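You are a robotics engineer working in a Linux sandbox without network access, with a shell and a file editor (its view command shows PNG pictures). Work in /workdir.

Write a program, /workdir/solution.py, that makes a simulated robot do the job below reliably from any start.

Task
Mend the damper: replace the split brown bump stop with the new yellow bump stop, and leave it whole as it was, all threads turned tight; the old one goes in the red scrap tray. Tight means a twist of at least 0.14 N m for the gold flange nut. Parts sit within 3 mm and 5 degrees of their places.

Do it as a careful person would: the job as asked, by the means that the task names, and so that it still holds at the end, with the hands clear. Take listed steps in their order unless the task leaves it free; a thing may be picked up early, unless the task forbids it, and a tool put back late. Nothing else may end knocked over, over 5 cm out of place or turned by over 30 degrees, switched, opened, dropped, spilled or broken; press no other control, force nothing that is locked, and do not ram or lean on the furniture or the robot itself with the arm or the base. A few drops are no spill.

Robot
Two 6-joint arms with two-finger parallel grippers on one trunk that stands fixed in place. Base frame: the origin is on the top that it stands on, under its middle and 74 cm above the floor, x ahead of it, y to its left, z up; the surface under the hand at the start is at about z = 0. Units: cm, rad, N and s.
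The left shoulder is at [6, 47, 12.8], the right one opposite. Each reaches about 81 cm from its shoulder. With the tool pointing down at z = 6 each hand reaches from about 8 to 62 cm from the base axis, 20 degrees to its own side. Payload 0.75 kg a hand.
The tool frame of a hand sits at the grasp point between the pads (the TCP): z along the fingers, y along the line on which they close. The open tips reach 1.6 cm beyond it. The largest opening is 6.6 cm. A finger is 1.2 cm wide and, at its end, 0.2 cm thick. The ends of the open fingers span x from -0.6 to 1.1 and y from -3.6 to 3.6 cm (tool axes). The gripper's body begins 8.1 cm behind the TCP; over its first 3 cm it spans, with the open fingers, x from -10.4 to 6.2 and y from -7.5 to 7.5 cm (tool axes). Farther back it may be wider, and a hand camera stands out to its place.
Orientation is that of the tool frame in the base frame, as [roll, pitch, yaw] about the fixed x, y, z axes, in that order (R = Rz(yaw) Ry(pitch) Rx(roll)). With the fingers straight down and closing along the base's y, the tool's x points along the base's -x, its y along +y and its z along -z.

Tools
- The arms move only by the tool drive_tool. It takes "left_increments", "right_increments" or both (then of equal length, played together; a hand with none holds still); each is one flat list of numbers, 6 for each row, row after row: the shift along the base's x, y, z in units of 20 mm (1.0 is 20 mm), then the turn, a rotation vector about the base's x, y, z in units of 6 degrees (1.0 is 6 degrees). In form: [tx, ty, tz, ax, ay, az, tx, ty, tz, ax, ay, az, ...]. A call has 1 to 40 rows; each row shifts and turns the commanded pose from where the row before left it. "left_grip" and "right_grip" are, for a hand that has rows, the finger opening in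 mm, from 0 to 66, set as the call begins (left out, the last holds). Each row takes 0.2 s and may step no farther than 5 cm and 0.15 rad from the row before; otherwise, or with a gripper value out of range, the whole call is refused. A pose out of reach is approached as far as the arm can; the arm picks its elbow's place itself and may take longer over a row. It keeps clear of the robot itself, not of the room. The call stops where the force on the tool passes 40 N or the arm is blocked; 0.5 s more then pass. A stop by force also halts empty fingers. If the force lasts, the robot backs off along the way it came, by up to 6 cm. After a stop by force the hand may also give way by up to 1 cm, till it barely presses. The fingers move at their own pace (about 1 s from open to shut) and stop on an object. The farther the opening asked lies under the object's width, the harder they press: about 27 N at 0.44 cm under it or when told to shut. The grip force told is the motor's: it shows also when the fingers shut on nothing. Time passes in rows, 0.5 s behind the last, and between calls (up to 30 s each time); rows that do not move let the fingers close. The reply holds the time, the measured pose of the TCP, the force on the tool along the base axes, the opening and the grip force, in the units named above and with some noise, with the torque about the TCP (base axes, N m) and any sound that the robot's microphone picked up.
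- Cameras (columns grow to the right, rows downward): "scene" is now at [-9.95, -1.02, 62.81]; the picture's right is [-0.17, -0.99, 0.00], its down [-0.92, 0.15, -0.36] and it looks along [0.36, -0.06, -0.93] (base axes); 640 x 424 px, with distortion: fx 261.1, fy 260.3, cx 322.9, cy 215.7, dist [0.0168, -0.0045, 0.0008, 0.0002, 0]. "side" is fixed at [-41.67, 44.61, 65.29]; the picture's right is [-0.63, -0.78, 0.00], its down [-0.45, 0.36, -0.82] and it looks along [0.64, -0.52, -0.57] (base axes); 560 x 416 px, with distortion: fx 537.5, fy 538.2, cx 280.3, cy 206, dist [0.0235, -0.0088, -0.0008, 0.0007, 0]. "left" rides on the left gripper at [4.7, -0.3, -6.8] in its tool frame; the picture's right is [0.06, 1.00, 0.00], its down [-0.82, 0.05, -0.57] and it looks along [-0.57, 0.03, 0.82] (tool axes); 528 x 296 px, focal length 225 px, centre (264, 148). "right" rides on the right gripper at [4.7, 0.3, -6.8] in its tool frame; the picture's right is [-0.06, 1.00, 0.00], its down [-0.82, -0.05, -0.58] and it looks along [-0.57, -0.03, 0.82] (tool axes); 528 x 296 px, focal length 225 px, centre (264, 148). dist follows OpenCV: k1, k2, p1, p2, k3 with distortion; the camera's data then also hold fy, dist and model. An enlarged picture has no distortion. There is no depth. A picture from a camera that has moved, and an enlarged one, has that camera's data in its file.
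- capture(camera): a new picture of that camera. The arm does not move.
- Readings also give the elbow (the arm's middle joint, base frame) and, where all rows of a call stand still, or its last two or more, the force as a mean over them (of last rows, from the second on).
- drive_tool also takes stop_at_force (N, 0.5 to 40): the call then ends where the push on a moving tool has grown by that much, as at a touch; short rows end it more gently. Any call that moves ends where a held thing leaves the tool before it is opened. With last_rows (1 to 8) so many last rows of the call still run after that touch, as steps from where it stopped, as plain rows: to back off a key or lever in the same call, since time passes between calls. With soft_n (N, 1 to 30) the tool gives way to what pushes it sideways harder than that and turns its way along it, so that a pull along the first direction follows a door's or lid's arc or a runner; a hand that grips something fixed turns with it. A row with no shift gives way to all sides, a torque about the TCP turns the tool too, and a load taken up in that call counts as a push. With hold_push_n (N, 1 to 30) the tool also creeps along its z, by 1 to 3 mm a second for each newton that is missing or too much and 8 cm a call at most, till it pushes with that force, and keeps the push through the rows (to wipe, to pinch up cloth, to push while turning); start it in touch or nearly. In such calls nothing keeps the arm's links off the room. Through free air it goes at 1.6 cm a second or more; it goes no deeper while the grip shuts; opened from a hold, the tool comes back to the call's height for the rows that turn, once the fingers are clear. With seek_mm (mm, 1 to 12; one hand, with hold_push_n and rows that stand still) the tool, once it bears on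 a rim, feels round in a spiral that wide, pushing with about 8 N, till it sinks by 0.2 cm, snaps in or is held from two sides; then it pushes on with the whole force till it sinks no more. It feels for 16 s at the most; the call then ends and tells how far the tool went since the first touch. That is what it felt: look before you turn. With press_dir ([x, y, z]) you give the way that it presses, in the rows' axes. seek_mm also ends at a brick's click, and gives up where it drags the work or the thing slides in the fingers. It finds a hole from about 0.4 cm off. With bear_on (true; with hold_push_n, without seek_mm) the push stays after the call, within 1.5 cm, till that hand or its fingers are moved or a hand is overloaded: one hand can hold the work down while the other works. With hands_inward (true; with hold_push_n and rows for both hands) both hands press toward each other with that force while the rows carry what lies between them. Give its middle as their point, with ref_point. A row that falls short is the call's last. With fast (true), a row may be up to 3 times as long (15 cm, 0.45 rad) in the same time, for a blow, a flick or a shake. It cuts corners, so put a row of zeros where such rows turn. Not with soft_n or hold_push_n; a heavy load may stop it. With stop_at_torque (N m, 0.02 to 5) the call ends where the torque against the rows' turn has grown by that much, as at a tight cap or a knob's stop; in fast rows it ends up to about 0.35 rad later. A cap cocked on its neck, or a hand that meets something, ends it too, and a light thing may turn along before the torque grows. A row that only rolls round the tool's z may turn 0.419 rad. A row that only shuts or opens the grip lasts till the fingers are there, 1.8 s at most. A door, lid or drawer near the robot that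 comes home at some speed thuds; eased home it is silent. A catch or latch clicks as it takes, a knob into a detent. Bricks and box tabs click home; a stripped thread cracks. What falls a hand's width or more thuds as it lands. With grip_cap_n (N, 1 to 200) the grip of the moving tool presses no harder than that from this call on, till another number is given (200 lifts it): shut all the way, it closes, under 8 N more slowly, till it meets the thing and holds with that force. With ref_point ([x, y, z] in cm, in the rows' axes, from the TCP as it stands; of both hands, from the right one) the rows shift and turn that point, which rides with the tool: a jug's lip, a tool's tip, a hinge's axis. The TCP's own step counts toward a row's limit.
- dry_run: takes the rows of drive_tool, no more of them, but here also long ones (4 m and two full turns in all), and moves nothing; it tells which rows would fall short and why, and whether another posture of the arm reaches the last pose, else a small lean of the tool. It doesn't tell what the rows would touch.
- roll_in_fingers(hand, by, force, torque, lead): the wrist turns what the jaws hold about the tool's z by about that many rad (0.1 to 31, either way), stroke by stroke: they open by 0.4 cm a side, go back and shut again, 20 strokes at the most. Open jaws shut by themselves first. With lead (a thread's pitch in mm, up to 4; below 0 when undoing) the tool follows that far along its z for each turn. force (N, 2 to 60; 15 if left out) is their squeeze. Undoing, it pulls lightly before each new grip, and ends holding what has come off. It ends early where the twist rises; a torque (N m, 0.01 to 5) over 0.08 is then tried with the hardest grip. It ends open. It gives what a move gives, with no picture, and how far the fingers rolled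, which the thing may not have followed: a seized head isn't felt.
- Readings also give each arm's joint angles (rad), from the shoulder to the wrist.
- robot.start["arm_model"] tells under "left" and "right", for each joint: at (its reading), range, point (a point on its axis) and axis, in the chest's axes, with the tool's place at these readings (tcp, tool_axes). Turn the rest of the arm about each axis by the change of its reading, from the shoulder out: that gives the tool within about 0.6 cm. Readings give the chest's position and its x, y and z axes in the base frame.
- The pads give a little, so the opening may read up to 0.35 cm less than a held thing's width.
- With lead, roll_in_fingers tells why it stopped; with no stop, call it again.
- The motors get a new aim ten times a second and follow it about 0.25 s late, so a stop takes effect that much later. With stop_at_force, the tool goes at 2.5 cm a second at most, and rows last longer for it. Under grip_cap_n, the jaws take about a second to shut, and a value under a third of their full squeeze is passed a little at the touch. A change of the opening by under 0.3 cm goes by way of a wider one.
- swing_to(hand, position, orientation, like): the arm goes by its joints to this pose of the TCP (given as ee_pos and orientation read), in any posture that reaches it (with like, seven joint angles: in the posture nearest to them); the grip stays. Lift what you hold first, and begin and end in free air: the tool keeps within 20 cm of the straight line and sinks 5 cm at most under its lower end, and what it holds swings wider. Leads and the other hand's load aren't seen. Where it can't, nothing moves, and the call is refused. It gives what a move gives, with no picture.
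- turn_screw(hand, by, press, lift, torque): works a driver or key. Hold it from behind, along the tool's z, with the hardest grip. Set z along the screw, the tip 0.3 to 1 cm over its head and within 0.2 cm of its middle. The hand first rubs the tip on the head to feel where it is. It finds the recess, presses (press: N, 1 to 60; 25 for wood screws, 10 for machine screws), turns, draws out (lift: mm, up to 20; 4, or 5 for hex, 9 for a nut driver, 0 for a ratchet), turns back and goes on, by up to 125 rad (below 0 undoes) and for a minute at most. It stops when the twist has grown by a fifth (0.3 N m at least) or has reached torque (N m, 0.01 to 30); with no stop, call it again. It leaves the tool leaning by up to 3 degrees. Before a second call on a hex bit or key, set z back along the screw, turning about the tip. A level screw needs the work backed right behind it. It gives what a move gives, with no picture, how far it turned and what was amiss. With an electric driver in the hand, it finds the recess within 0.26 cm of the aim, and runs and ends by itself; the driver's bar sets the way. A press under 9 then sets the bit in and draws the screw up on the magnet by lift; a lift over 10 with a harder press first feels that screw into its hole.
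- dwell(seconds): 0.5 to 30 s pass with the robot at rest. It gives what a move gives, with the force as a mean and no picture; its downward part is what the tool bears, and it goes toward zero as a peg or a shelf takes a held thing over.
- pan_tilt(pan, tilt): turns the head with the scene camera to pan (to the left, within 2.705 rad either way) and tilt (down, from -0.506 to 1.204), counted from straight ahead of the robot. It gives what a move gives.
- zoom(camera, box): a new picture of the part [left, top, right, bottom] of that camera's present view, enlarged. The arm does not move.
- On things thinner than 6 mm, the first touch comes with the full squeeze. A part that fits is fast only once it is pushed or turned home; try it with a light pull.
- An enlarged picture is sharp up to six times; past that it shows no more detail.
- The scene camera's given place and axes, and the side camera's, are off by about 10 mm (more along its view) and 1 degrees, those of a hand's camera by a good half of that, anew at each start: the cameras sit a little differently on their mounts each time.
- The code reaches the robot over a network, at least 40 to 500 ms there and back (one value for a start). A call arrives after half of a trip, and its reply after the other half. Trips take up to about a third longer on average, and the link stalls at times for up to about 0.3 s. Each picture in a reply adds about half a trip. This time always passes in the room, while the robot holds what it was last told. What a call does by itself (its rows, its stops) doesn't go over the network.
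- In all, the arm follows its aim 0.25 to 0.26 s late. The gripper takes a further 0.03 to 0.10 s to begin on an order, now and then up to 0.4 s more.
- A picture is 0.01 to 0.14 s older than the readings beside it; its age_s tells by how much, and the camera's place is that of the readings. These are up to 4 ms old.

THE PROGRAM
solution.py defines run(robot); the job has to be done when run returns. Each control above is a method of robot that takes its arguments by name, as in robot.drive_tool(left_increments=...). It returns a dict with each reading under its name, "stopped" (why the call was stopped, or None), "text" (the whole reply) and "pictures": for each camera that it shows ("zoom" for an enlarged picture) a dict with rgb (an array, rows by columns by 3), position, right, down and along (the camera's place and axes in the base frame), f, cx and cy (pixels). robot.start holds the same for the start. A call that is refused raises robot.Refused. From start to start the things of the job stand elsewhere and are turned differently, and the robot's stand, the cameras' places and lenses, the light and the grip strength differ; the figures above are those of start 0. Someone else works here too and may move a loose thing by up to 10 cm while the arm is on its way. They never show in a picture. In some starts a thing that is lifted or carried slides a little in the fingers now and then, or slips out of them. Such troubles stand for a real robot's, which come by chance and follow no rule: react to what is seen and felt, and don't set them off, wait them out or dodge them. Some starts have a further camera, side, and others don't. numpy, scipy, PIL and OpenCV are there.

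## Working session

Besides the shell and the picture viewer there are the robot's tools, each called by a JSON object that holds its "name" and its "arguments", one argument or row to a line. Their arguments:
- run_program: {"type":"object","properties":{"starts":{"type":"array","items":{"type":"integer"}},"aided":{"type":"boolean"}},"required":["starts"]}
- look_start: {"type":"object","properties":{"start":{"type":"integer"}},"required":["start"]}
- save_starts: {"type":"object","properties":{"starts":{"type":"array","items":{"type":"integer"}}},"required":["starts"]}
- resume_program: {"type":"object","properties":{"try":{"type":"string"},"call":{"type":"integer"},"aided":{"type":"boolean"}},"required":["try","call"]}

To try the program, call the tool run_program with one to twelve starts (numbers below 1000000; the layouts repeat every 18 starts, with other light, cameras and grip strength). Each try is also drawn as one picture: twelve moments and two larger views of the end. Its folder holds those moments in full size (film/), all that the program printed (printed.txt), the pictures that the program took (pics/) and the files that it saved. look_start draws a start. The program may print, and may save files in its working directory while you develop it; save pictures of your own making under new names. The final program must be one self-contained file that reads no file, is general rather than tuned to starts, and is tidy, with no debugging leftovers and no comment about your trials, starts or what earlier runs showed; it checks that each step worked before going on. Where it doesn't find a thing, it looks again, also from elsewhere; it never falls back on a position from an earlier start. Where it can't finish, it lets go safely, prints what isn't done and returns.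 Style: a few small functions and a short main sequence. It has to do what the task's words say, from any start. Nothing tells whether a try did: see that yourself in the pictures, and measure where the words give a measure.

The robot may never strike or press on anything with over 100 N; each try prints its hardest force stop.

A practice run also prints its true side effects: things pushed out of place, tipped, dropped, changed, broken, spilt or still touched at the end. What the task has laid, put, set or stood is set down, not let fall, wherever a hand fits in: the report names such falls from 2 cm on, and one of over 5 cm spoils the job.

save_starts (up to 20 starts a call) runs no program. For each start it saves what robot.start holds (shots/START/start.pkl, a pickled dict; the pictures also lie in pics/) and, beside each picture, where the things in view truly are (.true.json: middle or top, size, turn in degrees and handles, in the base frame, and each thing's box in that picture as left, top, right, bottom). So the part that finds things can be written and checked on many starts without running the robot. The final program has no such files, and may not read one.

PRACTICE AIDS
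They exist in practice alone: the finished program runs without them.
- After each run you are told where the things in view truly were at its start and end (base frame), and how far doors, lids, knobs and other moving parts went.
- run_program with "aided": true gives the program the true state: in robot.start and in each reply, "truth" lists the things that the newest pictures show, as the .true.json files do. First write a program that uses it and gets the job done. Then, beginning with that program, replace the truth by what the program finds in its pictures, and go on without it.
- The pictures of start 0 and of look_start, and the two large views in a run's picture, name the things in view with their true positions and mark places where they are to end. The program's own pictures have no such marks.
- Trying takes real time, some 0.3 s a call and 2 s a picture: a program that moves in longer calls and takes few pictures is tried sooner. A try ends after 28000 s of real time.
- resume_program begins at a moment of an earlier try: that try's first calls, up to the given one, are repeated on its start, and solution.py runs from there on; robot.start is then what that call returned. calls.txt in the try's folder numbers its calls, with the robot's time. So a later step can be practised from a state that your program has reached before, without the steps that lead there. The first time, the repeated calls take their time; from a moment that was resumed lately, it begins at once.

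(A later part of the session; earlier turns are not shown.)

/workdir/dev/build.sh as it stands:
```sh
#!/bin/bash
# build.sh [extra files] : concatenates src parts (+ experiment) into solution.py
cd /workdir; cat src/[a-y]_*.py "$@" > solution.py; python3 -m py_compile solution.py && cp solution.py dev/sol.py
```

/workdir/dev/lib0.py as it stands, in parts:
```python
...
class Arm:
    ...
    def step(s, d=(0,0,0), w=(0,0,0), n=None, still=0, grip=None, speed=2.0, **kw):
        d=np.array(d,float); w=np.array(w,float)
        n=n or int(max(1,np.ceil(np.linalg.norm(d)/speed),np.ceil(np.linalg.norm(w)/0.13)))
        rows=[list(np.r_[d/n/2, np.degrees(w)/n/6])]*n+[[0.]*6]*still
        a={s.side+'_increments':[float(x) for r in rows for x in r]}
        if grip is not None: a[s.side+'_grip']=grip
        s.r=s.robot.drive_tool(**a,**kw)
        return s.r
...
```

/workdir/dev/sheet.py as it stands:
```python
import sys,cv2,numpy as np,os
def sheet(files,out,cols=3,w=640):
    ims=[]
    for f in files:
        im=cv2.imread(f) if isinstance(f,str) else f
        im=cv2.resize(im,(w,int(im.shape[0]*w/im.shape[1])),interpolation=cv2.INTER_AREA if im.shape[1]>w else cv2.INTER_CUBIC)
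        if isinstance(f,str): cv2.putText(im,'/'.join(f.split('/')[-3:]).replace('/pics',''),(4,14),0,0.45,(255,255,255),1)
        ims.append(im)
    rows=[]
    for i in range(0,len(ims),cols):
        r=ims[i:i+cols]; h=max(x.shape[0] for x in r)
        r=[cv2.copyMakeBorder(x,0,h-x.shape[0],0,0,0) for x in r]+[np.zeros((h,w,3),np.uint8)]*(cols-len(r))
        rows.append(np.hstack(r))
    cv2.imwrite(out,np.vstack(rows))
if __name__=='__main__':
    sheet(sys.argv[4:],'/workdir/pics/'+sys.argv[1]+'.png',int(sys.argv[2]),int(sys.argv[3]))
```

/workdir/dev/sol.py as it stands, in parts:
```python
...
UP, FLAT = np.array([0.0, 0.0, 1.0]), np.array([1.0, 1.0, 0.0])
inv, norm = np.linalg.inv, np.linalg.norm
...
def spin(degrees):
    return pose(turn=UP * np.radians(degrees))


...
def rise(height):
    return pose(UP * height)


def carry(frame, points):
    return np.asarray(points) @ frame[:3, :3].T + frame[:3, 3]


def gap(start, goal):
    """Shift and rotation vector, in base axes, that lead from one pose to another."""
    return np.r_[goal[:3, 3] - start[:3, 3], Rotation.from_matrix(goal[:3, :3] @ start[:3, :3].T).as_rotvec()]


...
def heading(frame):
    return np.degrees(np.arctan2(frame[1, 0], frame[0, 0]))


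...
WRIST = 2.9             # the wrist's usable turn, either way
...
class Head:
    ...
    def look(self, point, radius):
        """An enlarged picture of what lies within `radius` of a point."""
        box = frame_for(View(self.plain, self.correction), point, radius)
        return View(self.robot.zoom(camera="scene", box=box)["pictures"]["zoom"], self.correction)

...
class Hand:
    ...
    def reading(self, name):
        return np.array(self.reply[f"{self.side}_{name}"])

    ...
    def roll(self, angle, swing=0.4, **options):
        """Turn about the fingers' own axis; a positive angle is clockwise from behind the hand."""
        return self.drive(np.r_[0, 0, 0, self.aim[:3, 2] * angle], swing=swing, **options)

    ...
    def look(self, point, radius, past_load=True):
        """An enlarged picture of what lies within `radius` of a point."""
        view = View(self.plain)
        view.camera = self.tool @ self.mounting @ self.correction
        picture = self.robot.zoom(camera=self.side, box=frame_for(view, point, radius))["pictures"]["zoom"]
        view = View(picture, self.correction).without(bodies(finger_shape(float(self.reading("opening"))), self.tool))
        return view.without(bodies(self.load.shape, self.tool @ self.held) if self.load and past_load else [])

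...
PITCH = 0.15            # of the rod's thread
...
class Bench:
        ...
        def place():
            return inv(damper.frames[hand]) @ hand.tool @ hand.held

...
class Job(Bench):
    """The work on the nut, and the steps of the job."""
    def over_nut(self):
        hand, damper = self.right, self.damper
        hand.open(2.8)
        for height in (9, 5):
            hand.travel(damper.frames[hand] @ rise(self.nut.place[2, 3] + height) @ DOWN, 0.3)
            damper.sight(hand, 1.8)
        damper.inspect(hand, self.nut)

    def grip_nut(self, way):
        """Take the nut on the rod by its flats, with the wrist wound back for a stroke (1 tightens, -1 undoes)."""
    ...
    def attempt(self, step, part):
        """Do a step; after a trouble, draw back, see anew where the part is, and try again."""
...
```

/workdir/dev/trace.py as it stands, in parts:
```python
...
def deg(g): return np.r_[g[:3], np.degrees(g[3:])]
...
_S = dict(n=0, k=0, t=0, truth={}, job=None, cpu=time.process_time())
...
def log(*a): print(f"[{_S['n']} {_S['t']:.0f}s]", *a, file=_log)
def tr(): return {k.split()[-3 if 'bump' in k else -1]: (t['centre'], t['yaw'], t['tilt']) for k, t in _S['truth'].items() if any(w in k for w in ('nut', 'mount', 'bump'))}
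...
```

```bash
cd /workdir && awk '/> tighten/{n++} n==1' runs/027_start29/trace.txt | sed 's/ \+/ /g' | cut -c1-110 | head -75; sed -n 355,365p runs/027_start29/calls.txt
```

```text
[346 442s] > tighten 
[353 451s] fit112 <lamb 0.92 [-0.07 0.07 0.06 0.29 0.14 -0.18]
[353 451s] fit113 nut_s 0.91 [-0.03 0.03 -0.05 0.05 -0.03 0.71]
[353 451s] inspect right nut 11.19 -35.7
[354 453s] grip_nut 11.19 -36 open 1.64 25.5 q7 -2.34 
[355 464s] stroke 0.055 [ 5.9 16.4 -1.9] open 1.61
[363 473s] fit114 <lamb 0.92 [-0.02 0.01 -0.01 0.02 -0.01 0.02]
[363 473s] fit115 nut_s 0.89 [ 0.01 0.03 0.04 -1.34 0.97 -26.6 ]
[363 473s] inspect right nut 11.07 -1.9
[368 478s] fit116 <lamb 0.91 [ 0.16 0. -0.02 -0.03 -0.03 -0.16]
[368 478s] fit117 nut_s 0.82 [-0.04 0. -0.12 0.05 -0.06 0.55]
[368 478s] inspect right nut 11.01 -1.4
[372 481s] fit118 <lamb 0.89 [-0.03 0.03 0.03 0.07 -0.06 -0.1 ]
[372 481s] fit119 nut_s 0.88 [ 0.01 0.03 0.05 0.05 -0.07 0.44]
[372 481s] inspect right nut 10.99 -0.9
[373 483s] grip_nut 10.99 -1 open 1.61 25.5 q7 -2.94 
[374 490s] STOP stopped in row 25 (right hand): the held thing left the tool; the commanded pose is now the me
[374 490s] stroke 0.002 [-0.9 -0.5 -1.1] open 0.0
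[375 492s] stroke 0.021 [-1.8 -3. -2.1] open 0.0
[380 497s] fit120 <lamb 0.89 [ 0.03 -0.05 0. -0.07 0.01 0.08]
[380 497s] fit121 nut_s 0.85 [-0. 0.03 -0.04 -0.02 -0.02 -0.89]
[380 497s] inspect right nut 10.92 -4.7
[381 500s] grip_nut 10.92 -5 open 1.61 24.9 q7 -2.9 
[382 511s] STOP stopped in row 35 (right hand): the held thing left the tool; the commanded pose is now the me
[382 511s] stroke 0.016 [-0.1 -2.4 -1.5] open 0.0
[383 514s] stroke -0.023 [2.6 4.9 4.8] open 0.0
[392 522s] fit122 <lamb 0.88 [-0.03 -0. -0.02 0.01 0.02 0.04]
[392 522s] fit123 nut_s 0.86 [ -0. 0.03 -0.06 -1.45 1.06 -29.36]
[392 522s] inspect right nut 10.82 -35.5
[401 530s] fit124 <lamb 0.90 [-0.1 0. -0. 0.03 0.09 0.17]
[401 530s] fit125 nut_s 0.90 [-0. 0.03 0.06 0. -0.05 -0.05]
[401 530s] inspect right nut 10.88 -35.5
[409 536s] fit126 <lamb 0.92 [-0. 0. -0. -0.02 -0.03 -0.07]
[409 536s] fit127 nut_s 0.85 [-0.01 0.03 -0. 0.02 -0.04 0.21]
[409 536s] inspect right nut 10.87 -35.3
[410 539s] grip_nut 10.87 -35 open 1.64 25.0 q7 -2.35 
[411 542s] STOP stopped in row 6 (right hand): the torque grew by the amount asked; the commanded pose is now 
[411 542s] stroke -0.036 [ 0.1 -1. 0.2] open 1.64
[412 543s] stroke 0.004 [-1.2 -4.2 -0.2] open 1.64
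[420 550s] fit128 <lamb 0.92 [ 0.09 -0.06 0.03 -0.17 -0.07 -0.01]
[420 550s] fit129 nut_s 0.85 [-0. 0.02 -0.03 -0.02 -0.03 -0.77]
[420 550s] inspect right nut 10.83 -4.1
[421 553s] grip_nut 10.83 -4 open 1.64 24.8 q7 -2.91 
[422 560s] STOP stopped in row 20 (right hand): the held thing left the tool; the commanded pose is now the me
[422 560s] stroke 0.022 [-1.9 -3.3 -1.6] open 0.0
[423 562s] stroke 0.002 [-2.2 -3.3 -1.2] open 0.0
[431 569s] fit130 <lamb 0.90 [ 0.02 0.04 -0.02 0.11 -0.01 -0.07]
[431 569s] fit131 nut_s 0.93 [ 0. 0.03 -0.01 -0.96 0.68 -19.62]
[431 569s] inspect right nut 10.77 -23.9
[439 576s] fit132 <lamb 0.90 [-0.08 0.03 -0.03 0.03 0.01 0.05]
[439 576s] fit133 nut_s 0.88 [ 0.02 0.02 0.08 -0.02 -0.05 -0.17]
[439 576s] inspect right nut 10.81 -24.0
[440 578s] grip_nut 10.81 -24 open 1.61 25.2 q7 -2.54 
[441 589s] stroke 0.032 [ 0.7 -0.2 2.8] open 1.64
[445 595s] fit134 <lamb 0.54 [-0.07 -0.02 0.04 0.08 0.26 0.71]
[445 595s] fit135 mount 0.90 [ 0. -0. -0.01 4.45 -3.34 84.65]
[445 595s] fit136 <lamb 0.94 [-0.06 -0.08 -0. -0.25 0.15 0.78]
[445 595s] fit137 nut_s 0.87 [ 0.01 0.04 0.08 -1.72 1.07 -32.97]
[445 595s] inspect right nut 10.73 -9.1
[451 601s] fit138 <lamb 0.93 [ 0.15 -0.06 -0. -0.25 -0.34 0.17]
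[451 601s] fit139 nut_s 0.92 [ 0.01 0.02 -0.03 -0.06 0.01 -1.15]
[451 601s] inspect right nut 10.66 -10.3
[452 603s] grip_nut 10.66 -10 open 1.61 25.0 q7 -2.82 
[453 607s] STOP stopped in row 9 (right hand): the torque grew by the amount asked; the commanded pose is now 
[453 607s] stroke -0.008 [-0.1 -1.2 -0.2] open 1.64
[454 608s] step -1.71 0.015 1.64
[455 610s] step -1.67 0.009 1.64
[456 612s] step -1.62 0.058 1.64
[457 614s] step -1.59 -0.005 1.64
[458 615s] step -1.55 0.032 1.64
[459 617s] step -1.51 0.005 1.64
[460 618s] step -1.47 0.04 1.64
[461 620s] step -1.43 -0.004 1.64
[462 622s] step -1.38 0.018 1.64
[463 624s] step -1.35 0.024 1.64
355 463.8 s drive_tool
356 465.6 s drive_tool
357 469.1 s drive_tool
358 469.9 s drive_tool
359 470.8 s drive_tool
360 471.7 s drive_tool
361 472.5 s drive_tool
362 473.4 s drive_tool
363 473.5 s zoom
364 475.0 s drive_tool
365 475.8 s drive_tool
```

```bash
cd /workdir && a=runs/027_start29; python3 dev/sheet.py a 3 500 $a/fit_113.jpg $a/fit_119.jpg $a/fit_121.jpg $a/fit_127.jpg $a/fit_133.jpg $a/fit_137.jpg; grep -n -B6 "TROUBLE in inspect" $a/trace.txt | head -9 | cut -c1-120
```

```text
603-[768 1094s]    fit172 <lamb 1.00 [-0.39  0.08  0.13 -0.04  0.54  0.3 ]
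604-[768 1094s]    fit173 <lamb 1.00 [-0.03 -0.02  0.01 -0.09  0.21  0.09]
605-[769 1094s]    fit174 <lamb 1.00 [ 0.02  0.02  0.01  0.06 -0.09 -0.05]
606-[769 1094s]    fit175 <lamb 1.00 [-0.    0.02 -0.    0.11  0.   -0.02]
607-[770 1094s]    fit176 <lamb 0.00 [0. 0. 0. 0. 0. 0.]
608-[770 1094s]    fit177 mount 1.00 [-0.    0.01 -0.01  0.19 -0.15 -0.07]
609:[770 1094s] TROUBLE in inspect right mount the right hand does not see the damper
--
640-[820 1155s]    fit193 <lamb 1.00 [-0.44  0.09  0.22 -0.01  0.6   0.22]
```

View /workdir/pics/a.png

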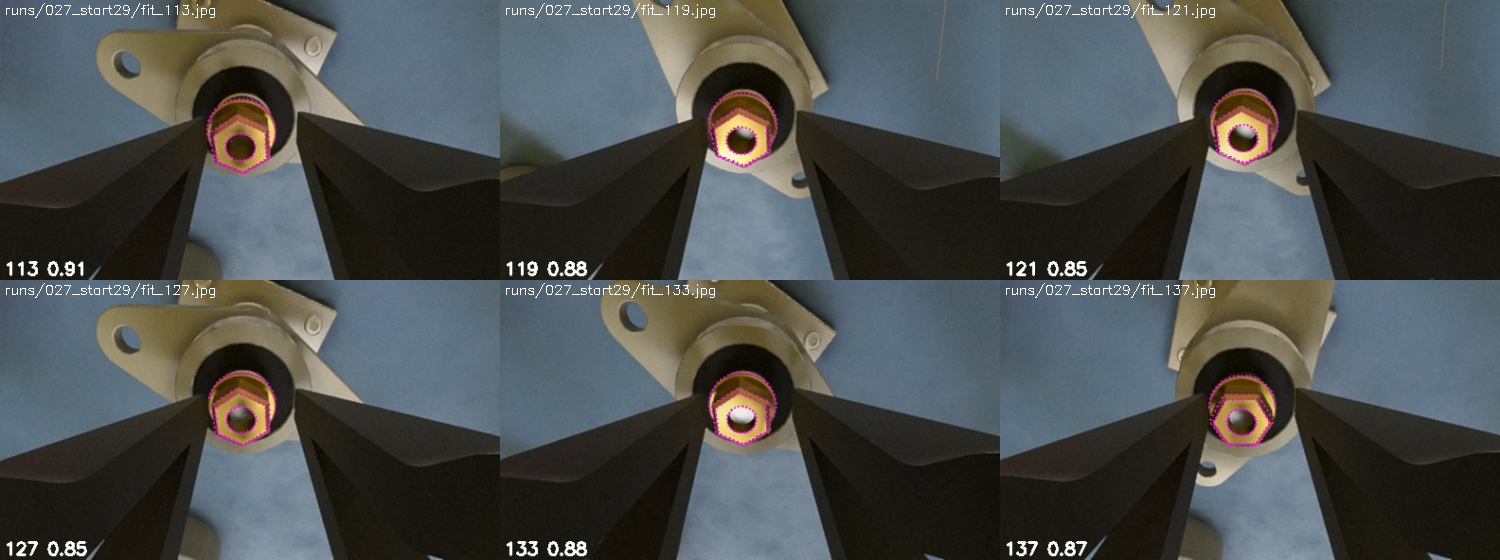

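```bash
cd /workdir && cat > dev/e21.py <<'EOF'

# ---- experiment: strokes in detail
_drive = Hand.drive
def _d(self, step=(0, 0, 0), *a, **k):
    r = _drive(self, step, *a, **k)
    j = _S['job']
    if _S.get('loud') and self is j.right:
        f = j.damper.frames[self]
        log('      drive', np.round(np.array(step[:3], float), 2), 'tool', (inv(f) @ self.tool)[:3, 3], 'aim-tool', deg(gap(self.tool, self.aim)), 'F', self.reading('wrist_force'), 'q7', round(self.wrist, 2), self.reading('opening'))
    return r
Hand.drive = _d
def _run(robot):
    job = Job(robot); hand, nut = job.right, job.nut
    job.attempt(job.look_around, job.new)
    job.over_nut(); _S['loud'] = True
    for k in range(4):
        job.grip_nut(-1)
        for _ in range(4):
            a = (-WRIST - hand.wrist) / (4 - _); hand.roll(a)
            nut.place = rise(nut.place[2, 3] - PITCH * a / 2 / np.pi) @ spin(heading(nut.place) - np.degrees(a))
            hand.look(carry(job.damper.frames[hand], UP * 9), 6); log('   truth', tr().get('nut'), tr().get('mount'))
EOF
dev/build.sh dev/trace.py dev/e21.py
```

```text
(no output)
```

{"name": "run_program", "arguments": {
  "starts": [11,29],
  "aided": true
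}}

```text
start 11: the program ran to its end; ended at 130 s after 97 calls; force stops 0; side effects: dp nut is still touched; picture: runs/028_start11/film.png
truly, at the start (base frame, cm): yellow bump stop middle [30.7, -11.2, 2.8], turned 124.0 degrees; top mount middle [23.0, 0.0, 9.2], turned -90.0 degrees; gold flange nut middle [23.0, 0.0, 10.9], turned -90.0 degrees; split brown bump stop middle [23.0, 0.0, 4.6], turned -90.0 degrees; scrap top [24.5, 24.0, 0.4], turned -90.0 degrees; red scrap tray middle [24.5, 24.0, 1.8], turned -90.0 degrees; leaflet middle [50.3, -4.1, 13.3], turned -93.0 degrees
truly, at the end (base frame, cm): yellow bump stop middle [30.7, -11.2, 2.8], turned 124.0 degrees; top mount middle [23.0, 0.0, 9.2], turned -90.0 degrees; gold flange nut middle [23.0, 0.0, 11.4], turned -34.0 degrees; split brown bump stop middle [23.0, 0.0, 4.6], turned -90.0 degrees; scrap top [24.5, 24.0, 0.4], turned -90.0 degrees; red scrap tray middle [24.5, 24.0, 1.8], turned -90.0 degrees; leaflet middle [50.3, -4.1, 13.3], turned -93.0 degrees

start 29: the program ran to its end; ended at 116 s after 111 calls; force stops 0; side effects: dp nut is still touched; picture: runs/028_start29/film.png
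truly, at the start (base frame, cm): yellow bump stop middle [30.7, -11.2, 2.8], turned 124.0 degrees; top mount middle [23.0, 0.0, 9.2], turned -90.0 degrees; gold flange nut middle [23.0, 0.0, 10.9], turned -90.0 degrees; split brown bump stop middle [23.0, 0.0, 4.6], turned -90.0 degrees; scrap top [24.5, 24.0, 0.4], turned -90.0 degrees; leaflet middle [50.3, -4.1, 13.3], turned -93.0 degrees; red scrap tray middle [24.5, 24.0, 1.8], turned -90.0 degrees
truly, at the end (base frame, cm): yellow bump stop middle [30.7, -11.2, 2.8], turned 124.0 degrees; top mount middle [23.0, 0.0, 9.2], turned 112.0 degrees; gold flange nut middle [23.0, 0.0, 11.4], turned 24.0 degrees; split brown bump stop middle [23.0, 0.0, 4.6], turned -90.0 degrees; scrap top [24.5, 24.0, 0.4], turned -90.0 degrees; red scrap tray middle [24.5, 24.0, 1.8], turned -90.0 degrees; leaflet middle [50.3, -4.1, 13.3], turned -93.0 degrees
```

```bash
cd /workdir && awk '/> over_nut/{n++} n==1' runs/028_start29/trace.txt | grep -v "fit" | sed 's/ \+/ /g; s/^\[[0-9]* [0-9]*s\]//' | cut -c1-175 | head -90
```

```text
 > over_nut 
 inspect right nut 10.54 0.5
 drive [0. 0. 0.] tool [-0.19 0.17 15.18] aim-tool [ 0.2 -0.08 -0.15 0.39 0.64 -0.08] F [0.2 0.9 1.2] q7 1.21 2.79
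 drive [0. 0. 0.] tool [-0.22 -0.09 14.99] aim-tool [ 0.24 0.17 0.04 1.27 0.65 -0.38] F [-1.3 -3.4 -1.1] q7 2.26 2.79
 drive [ 0.13 0.17 -2.41] tool [-0.1 -0.04 12.74] aim-tool [ 0.34 0.22 -0.12 1.5 1. -0.24] F [1.2 2.5 1.1] q7 2.26 2.79
 drive [ 0.1 0.04 -0.16] tool [-0.07 0.05 12.74] aim-tool [ 0.41 0.17 -0.27 1.22 0.99 -0.11] F [0.7 0.5 1.4] q7 2.26 2.79
 drive [ 0.07 -0.05 -0.16] tool [-0. 0.05 12.71] aim-tool [ 0.4 0.13 -0.39 0.93 0.99 -0.1 ] F [-0.9 -2.8 -0.4] q7 2.25 2.79
 inspect right nut 10.47 0.3
 drive [ 0.11 -0.18 -0.11] tool [ 0.11 0.09 12.61] aim-tool [ 0.29 0.04 -0.48 0.65 1. -0.22] F [ 0.3 -0.6 0.7] q7 2.25 2.79
 drive [-0.12 -0.08 -0.09] tool [ 0.07 -0.05 12.57] aim-tool [ 0.21 0.1 -0.53 0.68 0.81 0.05] F [-0.2 1. -0.1] q7 2.26 2.79
 inspect right nut 10.48 -0.7
 drive [0. 0. 0.] tool [ 0.11 -0.13 12.4 ] aim-tool [ 0.18 0.18 -0.36 0.91 0.87 0.16] F [1.5 2.7 4.3] q7 2.26 1.61
 grip_nut 10.48 -1 open 1.61 25.6 q7 2.26 ([23.0, 0.0, 10.9], -90.0, 0)
 drive [0. 0. 0.] tool [ 0.26 0.16 12.44] aim-tool [ 0.03 -0.1 -0.4 -0.7 0.51 0.41] F [3.3 9.4 4.7] q7 0.96 1.64
 truth ([23.0, 0.0, 11.0], -16.0, 0) ([23.0, 0.0, 9.2], -90.0, 0)
 drive [0. 0. 0.] tool [ 0. 0.39 12.48] aim-tool [ 0.28 -0.34 -0.46 -0.89 -0.83 0.02] F [ 0.7 4.1 -2.4] q7 -0.33 1.64
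 truth ([23.0, 0.0, 11.0], 58.0, 0) ([23.0, 0.0, 9.2], -90.0, 0)
 drive [0. 0. 0.] tool [-0.24 0.22 12.5 ] aim-tool [ 0.52 -0.17 -0.48 0.47 -1.49 -0.02] F [-1.3 1.6 0.4] q7 -1.61 1.64
 truth ([23.0, 0.0, 11.0], 131.0, 0) ([23.0, 0.0, 9.2], -90.0, 0)
 drive [0. 0. 0.] tool [-0.17 -0.08 12.5 ] aim-tool [ 0.46 0.13 -0.47 1.9 -0.32 0.22] F [-0.8 2. 8.4] q7 -2.88 1.64
 truth ([23.0, 0.0, 11.1], -155.0, 0) ([23.0, 0.0, 9.2], -90.0, 0)
 drive [0. 0. 0.] tool [-0.11 -0.08 12.46] aim-tool [ 0.4 0.13 -0.43 1.88 -0.24 0.16] F [-1.2 -1.4 0.2] q7 -2.89 2.82
 drive [0. 0. 0.] tool [ 0.14 -0.26 12.22] aim-tool [ 0.16 0.31 -0.17 1.52 0.68 -0.2 ] F [-1.7 -4.9 -0.1] q7 2.35 2.82
 drive [-0.12 0.25 0.45] tool [ 0.07 -0.02 12.23] aim-tool [ 0.11 0.32 0.26 1.94 0.5 -0.05] F [ 1.5 1.6 -0.4] q7 2.36 2.82
 drive [-0.05 0.01 0.43] tool [-0.07 0.02 12.51] aim-tool [0.19 0.29 0.4 2.34 0.33 0.09] F [0.6 1.1 1. ] q7 2.37 2.82
 drive [ 0.08 -0.03 0.14] tool [ 0.01 0.2 12.44] aim-tool [ 0.19 0.08 0.61 2.04 0.36 -0.14] F [1.7 5.5 1.3] q7 2.36 2.82
 drive [ 0. -0.21 0.21] tool [-0.02 0.05 12.38] aim-tool [ 0.22 0.02 0.88 2.1 0.41 -0.17] F [2.2 6.5 1. ] q7 2.36 2.82
 drive [ 0.03 -0.06 0.27] tool [-0.05 -0.16 12.39] aim-tool [ 0.28 0.17 1.15 2.68 0.25 -0.15] F [ 0.1 0.2 -2.7] q7 2.36 2.82
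 drive [0.06 0.15 0.27] tool [ 0.11 -0.17 12.63] aim-tool [ 0.17 0.34 1.2 3.01 0.11 -0.07] F [ 1.2 0.6 -2.4] q7 2.36 2.82
 drive [-0.11 0.17 0.04] tool [ 0.16 0.15 12.96] aim-tool [0. 0.2 0.9 2.21 0.42 0.07] F [ 1.1 3.3 -0.4] q7 2.36 2.82
 inspect right nut 10.61 -64.1
 drive [-0.14 -0.19 -0.35] tool [-0.09 -0.01 13.04] aim-tool [0.08 0.22 0.51 2.03 0.57 0.19] F [ 0.4 -0.5 -1.6] q7 2.36 2.82
 drive [ 0.07 0.02 -0.38] tool [-0.11 0.03 13.05] aim-tool [ 0.17 0.2 0.12 1.77 0.74 -0.07] F [-0.3 -0.8 -1.1] q7 2.36 2.82
 drive [ 0.09 -0.02 -0.39] tool [-0.09 0.12 13.07] aim-tool [ 0.24 0.1 -0.29 1.31 0.93 -0.04] F [0.3 0.3 1. ] q7 2.36 2.82
 drive [ 0.06 -0.11 -0.41] tool [-0.11 0.11 13.01] aim-tool [ 0.32 -0.01 -0.66 0.74 1.09 -0. ] F [0.7 0. 1.5] q7 2.36 2.82
 drive [ 0.08 -0.11 -0.36] tool [-0.03 0. 12.66] aim-tool [ 0.35 -0.01 -0.66 0.66 1.14 0.01] F [0.2 0.3 1.5] q7 2.36 2.82
 inspect right nut 10.63 -64.7
 drive [0. 0. 0.] tool [ 0.01 -0.04 12.57] aim-tool [ 0.3 0.02 -0.5 0.9 0.87 -0.02] F [-1.4 -1.5 3.2] q7 2.36 1.64
 grip_nut 10.63 -65 open 1.64 24.8 q7 2.36 ([23.0, 0.0, 11.1], -156.0, 0)
 drive [0. 0. 0.] tool [ 0.15 0.17 12.58] aim-tool [ 0.15 -0.18 -0.51 -0.92 0.78 0.75] F [3.3 9.5 5.5] q7 1.04 1.64
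 truth ([23.0, 0.0, 11.1], -81.0, 0) ([23.0, 0.0, 9.2], -168.0, 0)
 drive [0. 0. 0.] tool [-0.04 0.33 12.63] aim-tool [ 0.33 -0.35 -0.57 -1.33 -0.6 0.26] F [ 2.2 7.3 -0.1] q7 -0.29 1.64
 truth ([23.0, 0.0, 11.1], -6.0, 0) ([23.0, 0.0, 9.2], -168.0, 0)
 drive [0. 0. 0.] tool [-0.21 0.21 12.64] aim-tool [ 0.5 -0.23 -0.59 -0. -1.24 0.15] F [-0.2 2.8 2.5] q7 -1.59 1.61
 truth ([23.0, 0.0, 11.2], 69.0, 0) ([23.0, 0.0, 9.2], -168.0, 0)
 drive [0. 0. 0.] tool [-0.19 0.05 12.64] aim-tool [ 0.49 -0.07 -0.58 1.39 -0.16 0.17] F [0. 3. 7.3] q7 -2.89 1.61
 truth ([23.0, 0.0, 11.2], 144.0, 0) ([23.0, 0.0, 9.2], -168.0, 0)
 drive [0. 0. 0.] tool [ 0.04 -0.19 12.36] aim-tool [ 0.29 0.17 -0.29 1.88 -0.16 0.05] F [-0.5 -2.2 -0.8] q7 -2.89 2.82
 drive [0. 0. 0.] tool [ 0.21 -0.36 12.2 ] aim-tool [ 0.13 0.34 -0.11 1.42 0.67 -0.18] F [-1.3 -4. -0.9] q7 2.35 2.82
 drive [-0.17 0.35 0.62] tool [-0.14 -0.05 12.71] aim-tool [ 0.28 0.38 -0.03 1.7 0.58 0.04] F [-1.1 -2.9 -0.3] q7 2.37 2.82
 drive [0.14 0.04 0.08] tool [-0.09 0.07 12.89] aim-tool [ 0.36 0.31 -0.12 1.54 0.63 0.16] F [-2.4 -4.7 -1. ] q7 2.37 2.82
 drive [ 0.08 -0.07 -0.1 ] tool [-0.07 0.11 12.92] aim-tool [ 0.42 0.2 -0.25 1.37 0.69 -0.24] F [ 0.2 -0.2 0.7] q7 2.36 2.82
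 drive [ 0.06 -0.11 -0.13] tool [-0.08 0.12 12.78] aim-tool [ 0.5 0.08 -0.23 1.22 0.73 -0.42] F [0.4 2.6 1.8] q7 2.36 2.82
 drive [ 0.07 -0.12 0.01] tool [ 0.04 0.02 12.7 ] aim-tool [ 0.46 0.06 -0.13 1.16 0.82 -0.42] F [ 0.3 -0.4 0. ] q7 2.36 2.82
 inspect right nut 10.71 -144.3
 drive [0. 0. 0.] tool [ 0.03 -0.17 12.58] aim-tool [ 0.45 0.23 -0.11 1.63 0.72 -0.6 ] F [-1. -4.6 -0.8] q7 2.7 2.82
 drive [-0.02 0.16 0.19] tool [ 0.01 -0.01 12.76] aim-tool [ 0.44 0.24 -0.11 1.66 0.65 -0.55] F [-1.7 -5.2 -0.9] q7 2.71 2.82
 inspect right nut 10.74 -141.5
 drive [0. 0. 0.] tool [-0.09 0.08 12.79] aim-tool [ 0.57 0.17 -0.13 1.67 0.54 -0.5 ] F [-1.5 -4.2 0.5] q7 2.71 1.61
 grip_nut 10.74 -141 open 1.61 25.5 q7 2.71 ([23.0, 0.0, 11.2], 124.0, 0)
 drive [0. 0. 0.] tool [ 0.05 0.16 12.82] aim-tool [ 0.43 0.1 -0.15 0.51 0.13 0.03] F [0.3 2.7 7.1] q7 1.31 1.61
 truth ([23.0, 0.0, 11.2], -156.0, 0) ([23.0, 0.0, 9.2], 114.0, 0)
 drive [0. 0. 0.] tool [-0.01 0.28 12.87] aim-tool [ 0.48 -0.03 -0.21 -0.19 -1.04 -0.15] F [-2.6 -0.4 -1.1] q7 -0.11 1.61
 truth ([23.0, 0.0, 11.3], -76.0, 0) ([23.0, 0.0, 9.2], 114.0, 0)
 drive [0. 0. 0.] tool [-0.16 0.22 12.89] aim-tool [ 0.63 0.03 -0.24 0.79 -1.68 0.14] F [-1.5 -0.4 -0.3] q7 -1.5 1.61
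 truth ([23.0, 0.0, 11.3], 4.0, 0) ([23.0, 0.0, 9.2], 114.0, 0)
 drive [0. 0. 0.] tool [-0.12 0.11 12.9 ] aim-tool [ 0.6 0.14 -0.24 2.29 -0.59 -0.12] F [-3.4 -5.3 0.8] q7 -2.89 1.61
 truth ([23.0, 0.0, 11.3], 84.0, 0) ([23.0, 0.0, 9.2], 114.0, 0)
 drive [0. 0. 0.] tool [ 0.01 0.17 12.89] aim-tool [ 0.46 0.09 -0.22 2.14 -0.12 -0.12] F [-0.2 0.7 1.3] q7 -2.89 2.82
 drive [0. 0. 0.] tool [ 0.32 -0.06 12.19] aim-tool [ 0.2 0.31 0.5 1.89 0.18 -0.26] F [-1.1 -2.2 -2.1] q7 2.28 2.82
 drive [-0.28 0.05 0.76] tool [ 0.02 -0.1 12.41] aim-tool [ 0.21 0.4 1.02 2.49 0.02 -0.19] F [-0.2 0. -3.1] q7 2.3 2.82
 drive [0.01 0.08 0.52] tool [ 0.1 0.1 12.93] aim-tool [ 0.11 0.3 1.01 2.78 0.09 -0.06] F [ 0.7 -0.1 -1.9] q7 2.3 2.82
 drive [-0.1 -0.1 -0. ] tool [ 0.08 0.16 13.18] aim-tool [0.01 0.15 0.76 2.56 0.41 0.15] F [2.3 6.6 1.3] q7 2.3 2.82
 drive [-0.1 -0.15 -0.25] tool [-0.08 -0.03 12.95] aim-tool [0.09 0.18 0.74 2.29 0.46 0.09] F [ 1.4 5.2 -1. ] q7 2.29 2.82
 inspect right nut 10.71 174.4
 drive [ 0.08 0.04 -0.09] tool [-0.11 0.04 12.89] aim-tool [ 0.19 0.13 0.61 2.32 0.4 -0.4 ] F [ 2.5 6.3 -0.2] q7 2.39 2.82
 drive [ 0.1 -0.05 -0.13] tool [-0.14 0.11 12.85] aim-tool [ 0.32 0.02 0.51 2.09 0.35 -0.71] F [2.4 4.7 1.2] q7 2.39 2.82
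 drive [ 0.13 -0.12 -0.1 ] tool [-0.11 -0.13 12.54] aim-tool [ 0.45 0.13 0.72 2.31 0.23 -0.35] F [3. 6.1 0.5] q7 2.41 2.82
 drive [0.13 0.11 0.22] tool [ 0.04 -0.2 12.58] aim-tool [0.43 0.33 0.91 2.54 0.13 0.14] F [ 0.8 0.5 -1.8] q7 2.4 2.82
 drive [-0.02 0.19 0.19] tool [ 0.06 -0.04 13.12] aim-tool [0.35 0.38 0.56 2.46 0.18 0.12] F [-0.8 -1. -1.7] q7 2.4 2.82
 drive [-0.08 0.05 -0.35] tool [ 0.09 0.13 13.14] aim-tool [0.23 0.28 0.19 1.91 0.33 0.12] F [0.4 3. 1. ] q7 2.4 2.82
 drive [-0.12 -0.11 -0.37] tool [ 0.09 -0. 12.88] aim-tool [0.13 0.29 0.08 1.6 0.51 0.11] F [0.7 3.6 0.9] q7 2.4 2.82
 inspect right nut 10.79 175.2
 drive [0. 0. 0.] tool [-0.02 -0.02 12.88] aim-tool [0.23 0.3 0.09 1.75 0.45 0.1 ] F [1. 2.5 0.6] q7 2.4 1.61
 grip_nut 10.79 175 open 1.61 25.0 q7 2.4 ([23.0, 0.0, 11.3], 82.0, 0)
 drive [0. 0. 0.] tool [ 0.06 0.18 12.92] aim-tool [0.13 0.11 0.05 0.54 0.34 0.48] F [3.1 5.4 3.9] q7 1.07 1.61
 truth ([23.0, 0.0, 11.4], 158.0, 0) ([23.0, 0.0, 9.2], 112.0, 0)
 drive [0. 0. 0.] tool [-0.07 0.29 12.96] aim-tool [ 0.25 -0.01 -0. -0.4 -0.8 0.23] F [0.7 5.2 0.3] q7 -0.27 1.61
 truth ([23.0, 0.0, 11.4], -126.0, 0) ([23.0, 0.0, 9.2], 112.0, 0)
 drive [0. 0. 0.] tool [-0.22 0.19 12.97] aim-tool [ 0.41 0.08 -0.02 0.91 -1.33 0.24] F [-0.3 0.9 -0.1] q7 -1.58 1.61
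```

```bash
cd /workdir; awk '/> screw_on/{n++} n>=1' runs/027_start27/trace.txt | grep -v "choose_\|step" | sed 's/ \+/ /g' | cut -c1-110 | grep -B7 -A3 "TROUBLE in \(inspect\|grip_nut\|over\|put\|tighten\|screw_on nut the nut\)" | head -90
```

```text
[366 653s] inspect right nut 10.43 -31.5
[367 656s] grip_nut 10.43 -31 open 1.6 31.3 q7 -2.36 
[368 660s] STOP stopped in row 12 (right hand): the torque grew by the amount asked; the commanded pose is now
[368 660s] stroke -0.092 [ 0.2 -0.7 0.7] open 1.6
[381 682s] fit125 <lamb 1.00 [-0.28 0.27 0.03 -0.41 -0.5 -0.66]
[382 682s] fit126 <lamb 0.00 [0. 0. 0. 0. 0. 0.]
[382 682s] fit127 mount 0.99 [ 0. 0.01 -0.01 0.13 -0.17 -0.02]
[382 682s] TROUBLE in inspect right mount the right hand does not see the damper
[382 682s] TROUBLE in screw_on nut the right hand does not see the damper
[382 682s] > draw_back 
[390 698s] fit128 nut_s 0.84 [ -0.28 -0.01 0.39 -1.48 0.76 -17.65]
--
[413 727s] inspect right nut 10.38 -15.8
[414 730s] grip_nut 10.38 -16 open 1.6 30.6 q7 -2.6 
[415 731s] STOP stopped in row 2 (right hand): the torque grew by the amount asked; the commanded pose is now 
[415 731s] stroke -0.114 [1. 0.7 1.1] open 1.6
[423 744s] fit140 <lamb 0.99 [-0.31 0.21 -0.01 -0.41 -0.21 0.14]
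[424 744s] fit141 <lamb 0.00 [0. 0. 0. 0. 0. 0.]
[424 744s] fit142 mount 0.99 [ 0.01 0. -0. 0.15 -0.1 0. ]
[424 744s] TROUBLE in inspect right mount the right hand does not see the damper
[424 744s] TROUBLE in screw_on nut the right hand does not see the damper
[424 744s] > draw_back 
[433 761s] fit143 nut_s 0.83 [ -0.25 0.03 0.38 -1.54 0.82 -19.35]
--
[461 794s] inspect right nut 10.38 -17.3
[462 797s] grip_nut 10.38 -17 open 1.6 31.0 q7 -2.57 
[463 798s] STOP stopped in row 2 (right hand): the torque grew by the amount asked; the commanded pose is now 
[463 798s] stroke -0.157 [-0.8 -0.6 -0.5] open 1.6
[471 812s] fit157 <lamb 1.00 [-0.32 0.22 0.01 -0.37 -0.3 -0. ]
[472 812s] fit158 <lamb 0.00 [0. 0. 0. 0. 0. 0.]
[472 812s] fit159 mount 1.00 [ 0.01 0.01 -0.01 0.18 -0.15 0.01]
[472 812s] TROUBLE in inspect right mount the right hand does not see the damper
[472 812s] TROUBLE in screw_on nut the right hand does not see the damper
[472 812s] > draw_back 
[481 829s] fit160 nut_s 0.83 [ -0.25 0.05 0.39 -1.56 0.9 -19.91]
--
[516 870s] inspect right nut 10.37 -19.5
[517 873s] grip_nut 10.37 -20 open 1.6 30.6 q7 -2.53 
[518 874s] STOP stopped in row 2 (right hand): the torque grew by the amount asked; the commanded pose is now 
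[518 874s] stroke -0.138 [ 0.3 -0.3 0.2] open 1.6
[525 886s] fit174 <lamb 1.00 [-0.33 0.24 0.05 -0.41 -0.13 0.23]
[526 886s] fit175 <lamb 0.00 [0. 0. 0. 0. 0. 0.]
[526 886s] fit176 mount 1.00 [ 0.01 0. -0.01 0.16 -0.21 0.03]
[526 886s] TROUBLE in inspect right mount the right hand does not see the damper
[526 886s] TROUBLE in screw_on nut the right hand does not see the damper
[526 886s] > draw_back 
[535 903s] fit177 nut_s 0.82 [ -0.27 0.07 0.34 -1.64 0.95 -21.05]
--
[560 933s] inspect right nut 10.37 -19.8
[561 936s] grip_nut 10.37 -20 open 1.6 30.6 q7 -2.51 
[562 937s] STOP stopped in row 2 (right hand): the torque grew by the amount asked; the commanded pose is now 
[562 937s] stroke -0.147 [0.1 0.5 0.1] open 1.6
[569 950s] fit191 <lamb 0.99 [-0.32 0.23 -0. -0.48 -0.17 0.19]
[570 950s] fit192 <lamb 0.00 [0. 0. 0. 0. 0. 0.]
[570 950s] fit193 mount 1.00 [ 0. 0.01 -0.01 0.29 -0.17 0.05]
[570 950s] TROUBLE in inspect right mount the right hand does not see the damper
[570 950s] TROUBLE in screw_on nut the right hand does not see the damper
[570 950s] > draw_back 
[579 966s] fit194 nut_s 0.84 [ -0.26 0.03 0.33 -1.71 0.91 -21.69]
--
[609 1008s] fit206 <lamb 0.98 [-0.32 0.19 -0.02 -0.69 -0.67 0.33]
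[610 1008s] fit207 <lamb 1.00 [-0.02 0.02 -0.05 0.08 -0.04 1.4 ]
[610 1008s] fit208 mount 1.00 [ 0.01 -0.02 0.05 0.08 0.11 -1.38]
[610 1008s] inspect right mount 8.0 -0.7
[611 1008s] fit209 <lamb 1.00 [-0. 0.01 0.06 0.18 0.09 0.04]
[611 1008s] fit210 nut_s 0.84 [ 0.03 -0.01 0.29 -0.07 0.05 -0.93]
[611 1008s] inspect right nut 10.72 -23.5
[611 1008s] TROUBLE in screw_on nut the nut is not on its seat
[611 1008s] > draw_back 
```

```bash
cd /workdir && a=runs/027_start27; python3 dev/sheet.py a 3 500 $a/fit_125.jpg $a/fit_126.jpg $a/fit_207.jpg $a/fit_210.jpg $a/fit_128.jpg runs/027_start29/fit_176.jpg; for s in 18 19 20 21 22 23 24 25 26 28; do echo == $s; awk '/> tighten/{n++} n>=1' runs/027_start$s/trace.txt | tail -9 | grep "fit\|inspect" | sed 's/ \+/ /g' | cut -c1-70 | tr '\n' '|' | sed 's/\[[0-9]* [0-9]*s\]//g; s/\[[^]]*\]//g'; echo; done
```

```text
== 18
 fit122 <lamb 0.98 | fit123 <lamb 0.90 | fit124 mount 0.99 | inspect right mount 8.0 0.5| fit125 <lamb 0.98 | fit126 nut_s 0.87 | inspect right nut 10.48 -75.2|
== 19
 fit149 <lamb 0.98 | fit150 <lamb 1.00 | fit151 mount 0.99 | inspect right mount 8.0 -0.6| fit152 <lamb 0.98 | fit153 nut_s 0.93 | inspect right nut 10.49 -77.6|
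== 20
 fit118 <lamb 0.97 | fit119 <lamb 0.98 | fit120 mount 0.99 | inspect right mount 8.0 -0.4| fit121 <lamb 0.99 | fit122 nut_s 0.93 | inspect right nut 10.54 -136.5|
== 21
 fit148 <lamb 0.98 | fit149 <lamb 0.88 | fit150 mount 0.96 | inspect right mount 8.0 179.5| fit151 <lamb 0.98 | fit152 nut_s 0.87 | inspect right nut 10.5 -23.7|
== 22
 fit117 <lamb 0.96 | fit118 <lamb 1.00 | fit119 mount 0.99 | inspect right mount 8.0 179.5| fit120 <lamb 0.97 | fit121 nut_s 0.89 | inspect right nut 10.46 -80.2|
== 23
 fit119 <lamb 0.98 | fit120 <lamb 0.98 | fit121 mount 1.00 | inspect right mount 8.0 179.3| fit122 <lamb 0.97 | fit123 nut_s 0.85 | inspect right nut 10.55 -79.9|
== 24
 fit120 <lamb 0.98 | fit121 <lamb 1.00 | fit122 mount 0.99 | inspect right mount 8.0 -0.4| fit123 <lamb 0.96 | fit124 nut_s 0.85 | inspect right nut 10.54 -82.8|
== 25
 fit134 <lamb 1.00 | fit135 <lamb 1.00 | fit136 mount 1.00 | inspect right mount 8.0 -1.3| fit137 <lamb 1.00 | fit138 nut_s 0.86 | inspect right nut 10.53 104.0|
== 26
 fit167 <lamb 0.99 | fit168 <lamb 1.00 | fit169 mount 0.99 | inspect right mount 8.0 179.8| fit170 <lamb 0.99 | fit171 nut_s 0.85 | inspect right nut 10.56 85.6|
== 28
 fit121 <lamb 1.00 | fit122 <lamb 1.00 | fit123 mount 1.00 | inspect right mount 8.0 178.9| fit124 <lamb 1.00 | fit125 nut_s 0.84 | inspect right nut 10.56 -140.2|
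```

View /workdir/pics/a.png

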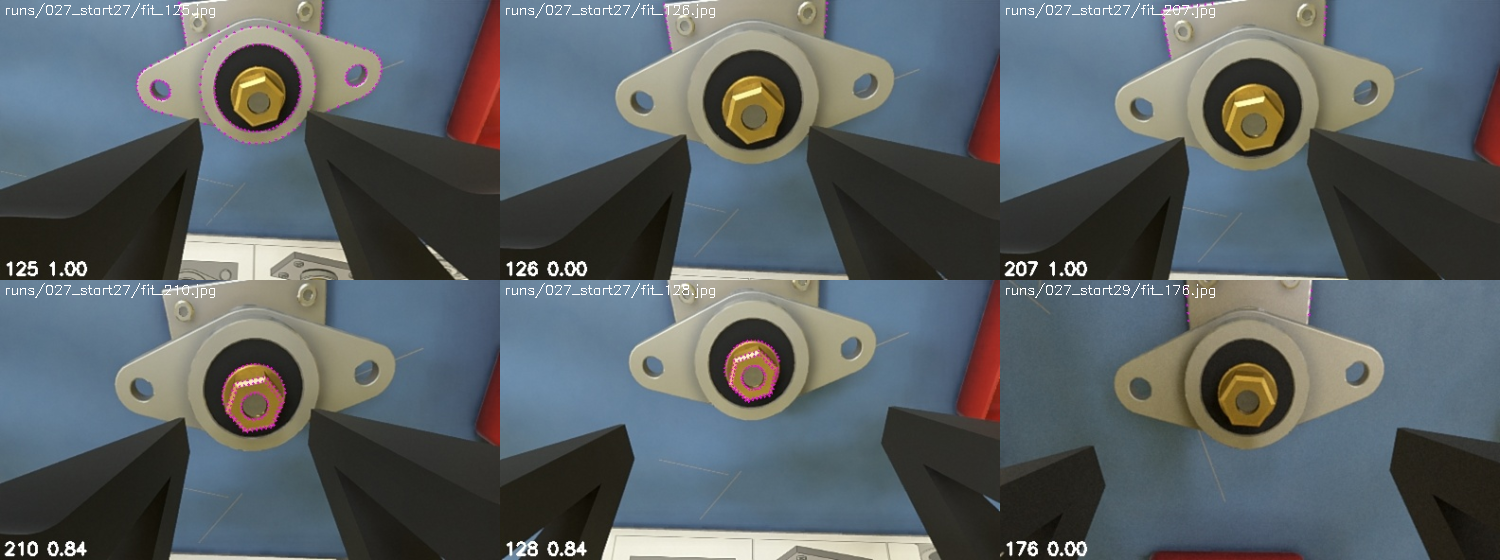

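```bash
cd /workdir && for s in 19 20 21 26; do echo == $s; grep -v "choose_\|step" runs/027_start$s/trace.txt | sed 's/ \+/ /g' | cut -c1-130 | awk '{a[NR]=$0} /TROUBLE/{ if (NR-last>4) {for(i=NR-6;i<=NR;i++) print a[i]; print "--"} last=NR}'; done
```

```text
== 19
[84 107s] fit28 nut_s 0.90 [ 0.01 0.03 0.04 -0.01 0.01 0.5 ]
[84 107s] inspect right nut 11.09 57.0
[85 109s] grip_nut 11.09 57 open 1.59 31.2 q7 2.38 
[86 113s] stroke -0.034 [-1.3 -4.6 0.3] open 1.59
[90 119s] fit29 <lamb 0.96 [-0.01 -0.02 -0.01 -0. -0.04 -0.04]
[90 119s] fit30 nut_s 0.51 [-0.1 0.28 0.38 -0.02 0.01 0.71]
[90 119s] TROUBLE in inspect right nut the nut is not where it should be
--
[304 395s] fit107 nut_s 0.90 [ 5.16 -17.04 0.28] h43 s2
[304 395s] survey right nut [ 5.16 -17.04 0.28] h43 s2 {}
[306 396s] fit108 nut_s 0.93 [-0.12 -0.01 -0.16 -0.01 0.19 1.22]
[308 398s] fit109 nut_s 0.94 [-0.19 -0.11 -0.04 0. 0.24 0.38]
[310 399s] fit110 nut_s 0.04 [-1.1 -0.08 1.02 0.03 0.05 -0.95]
[310 399s] NOT TINTED yellow
[310 399s] TROUBLE in lift right nut the nut is not where it should be
--
== 20
[197 278s] check_load True [ 0.13 0.1 -4.64 -0.09 -0.17 -14.98]
[198 278s] fit65 <lamb 0.99 [ 0.02 0.01 0. -0.02 0.15 0.04]
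[199 281s] press 2.22 z 14.27 [-0.2 0.2 1.2] [ 0.06 0.12 9.9 0.03 0.09 -15.91]
[200 281s] fit66 <lamb 1.00 [ 0.11 -0. 0.02 0.01 0.01 -0.16]
[201 284s] press 1.83 z 12.44 [-1.8 -3.8 15.2] [ 0.03 -0.02 8.05 0.26 -0.01 -15.75]
[202 284s] fit67 <lamb 0.99 [ 0.09 -0. -0. 0.01 0.03 -0.14]
[203 287s] TROUBLE in press the yellow stop slipped out of the fingers
--
[250 340s] > lift right nut
[254 346s] fit87 nut_s 0.91 [ 3.67 -18.84 -0.09] h1 s3
[254 346s] survey right nut [ 3.67 -18.84 -0.09] h1 s3 {}
[256 348s] fit88 nut_s 0.95 [ 0.08 0.04 -0.12 -0.16 -0.08 0.24]
[258 349s] fit89 nut_s 0.00 [ 0.33 -0.78 1.18 -0.01 0. 0.07]
[258 349s] NOT TINTED yellow
[258 349s] TROUBLE in lift right nut the nut is not where it should be
--
== 21
[221 321s] fit66 stop_ 0.92 [ 0.14 0.03 -0.04 -0.29 -0.24 0.01]
[223 323s] fit67 stop_ 0.91 [ 0.22 0.03 -0.03 -0.08 -0.92 0.02]
[225 326s] close_on yellow stop 4.48 32.7 [-0.07 0.08 -4.44 0.06 -0.11 -0.19]
[225 326s] > put_on right yellow stop
[226 329s] STOP stopped in row 8 (right hand): the held thing left the tool; the commanded pose is now the measured one [27.09, 23
[226 329s] SOUND heard: thud
[226 329s] TROUBLE in put_on right yellow stop the yellow stop slipped out of the fingers
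--
== 26
[235 411s] fit83 mount 1.00 [ 0.11 -0.07 -0.04 -0.01 -0.6 -0.1 ]
[237 413s] fit84 mount 1.00 [ 0.02 -0.13 -0.01 -0.13 -0.25 -0.12]
[239 415s] fit85 mount 0.99 [ 0.01 -0.1 -0.04 -0.13 -0.34 -0.08]
[244 423s] close_on mount 4.75 32.3 [ -0.02 0.06 -2.5 -0.43 0.24 -179.88]
[244 423s] > put_on right mount
[245 426s] STOP stopped in row 8 (right hand): the held thing left the tool; the commanded pose is now the measured one [27.3, 23.
[245 426s] TROUBLE in put_on right mount the mount slipped out of the fingers
--
[261 454s] fit91 mount 1.00 [ 0.11 -0.16 0.01 0.03 -0.51 -0.02]
[263 456s] fit92 mount 1.00 [ 0.04 -0.06 0.01 -0.1 -0.38 -0.12]
[265 458s] fit93 mount 0.98 [ 0.06 -0.1 -0.05 -0.13 -0.4 -0.07]
[267 463s] close_on mount 4.75 32.9 [ -0.03 0.04 -2.56 0.35 0.12 179.74]
[267 463s] > put_on right mount
[268 466s] STOP stopped in row 8 (right hand): the held thing left the tool; the commanded pose is now the measured one [27.29, 23
[268 466s] TROUBLE in put_on right mount the mount slipped out of the fingers
--
[345 582s] fit122 <lamb 0.89 [ 0.08 -0.06 0.06 -0.08 -0.09 -0.47]
[346 586s] press 0.02 z 13.55 [-0.1 -0.8 9.4] [ -0.04 0.05 11.19 0.18 -0. -15.07]
[347 586s] fit123 <lamb 0.90 [-0.08 0.07 -0.01 0.04 0.1 0.09]
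[347 586s] > start_nut 
[348 590s] stroke 0.036 [-1.5 -1.4 2.6] open 1.6
[349 593s] press 1.68 z 15.32 [-1.3 -3.2 -1.6] [-0.34 -0.14 12.98 -0.96 0.41 15.3 ]
[349 593s] TROUBLE in start_nut the nut has not caught the thread
--
```

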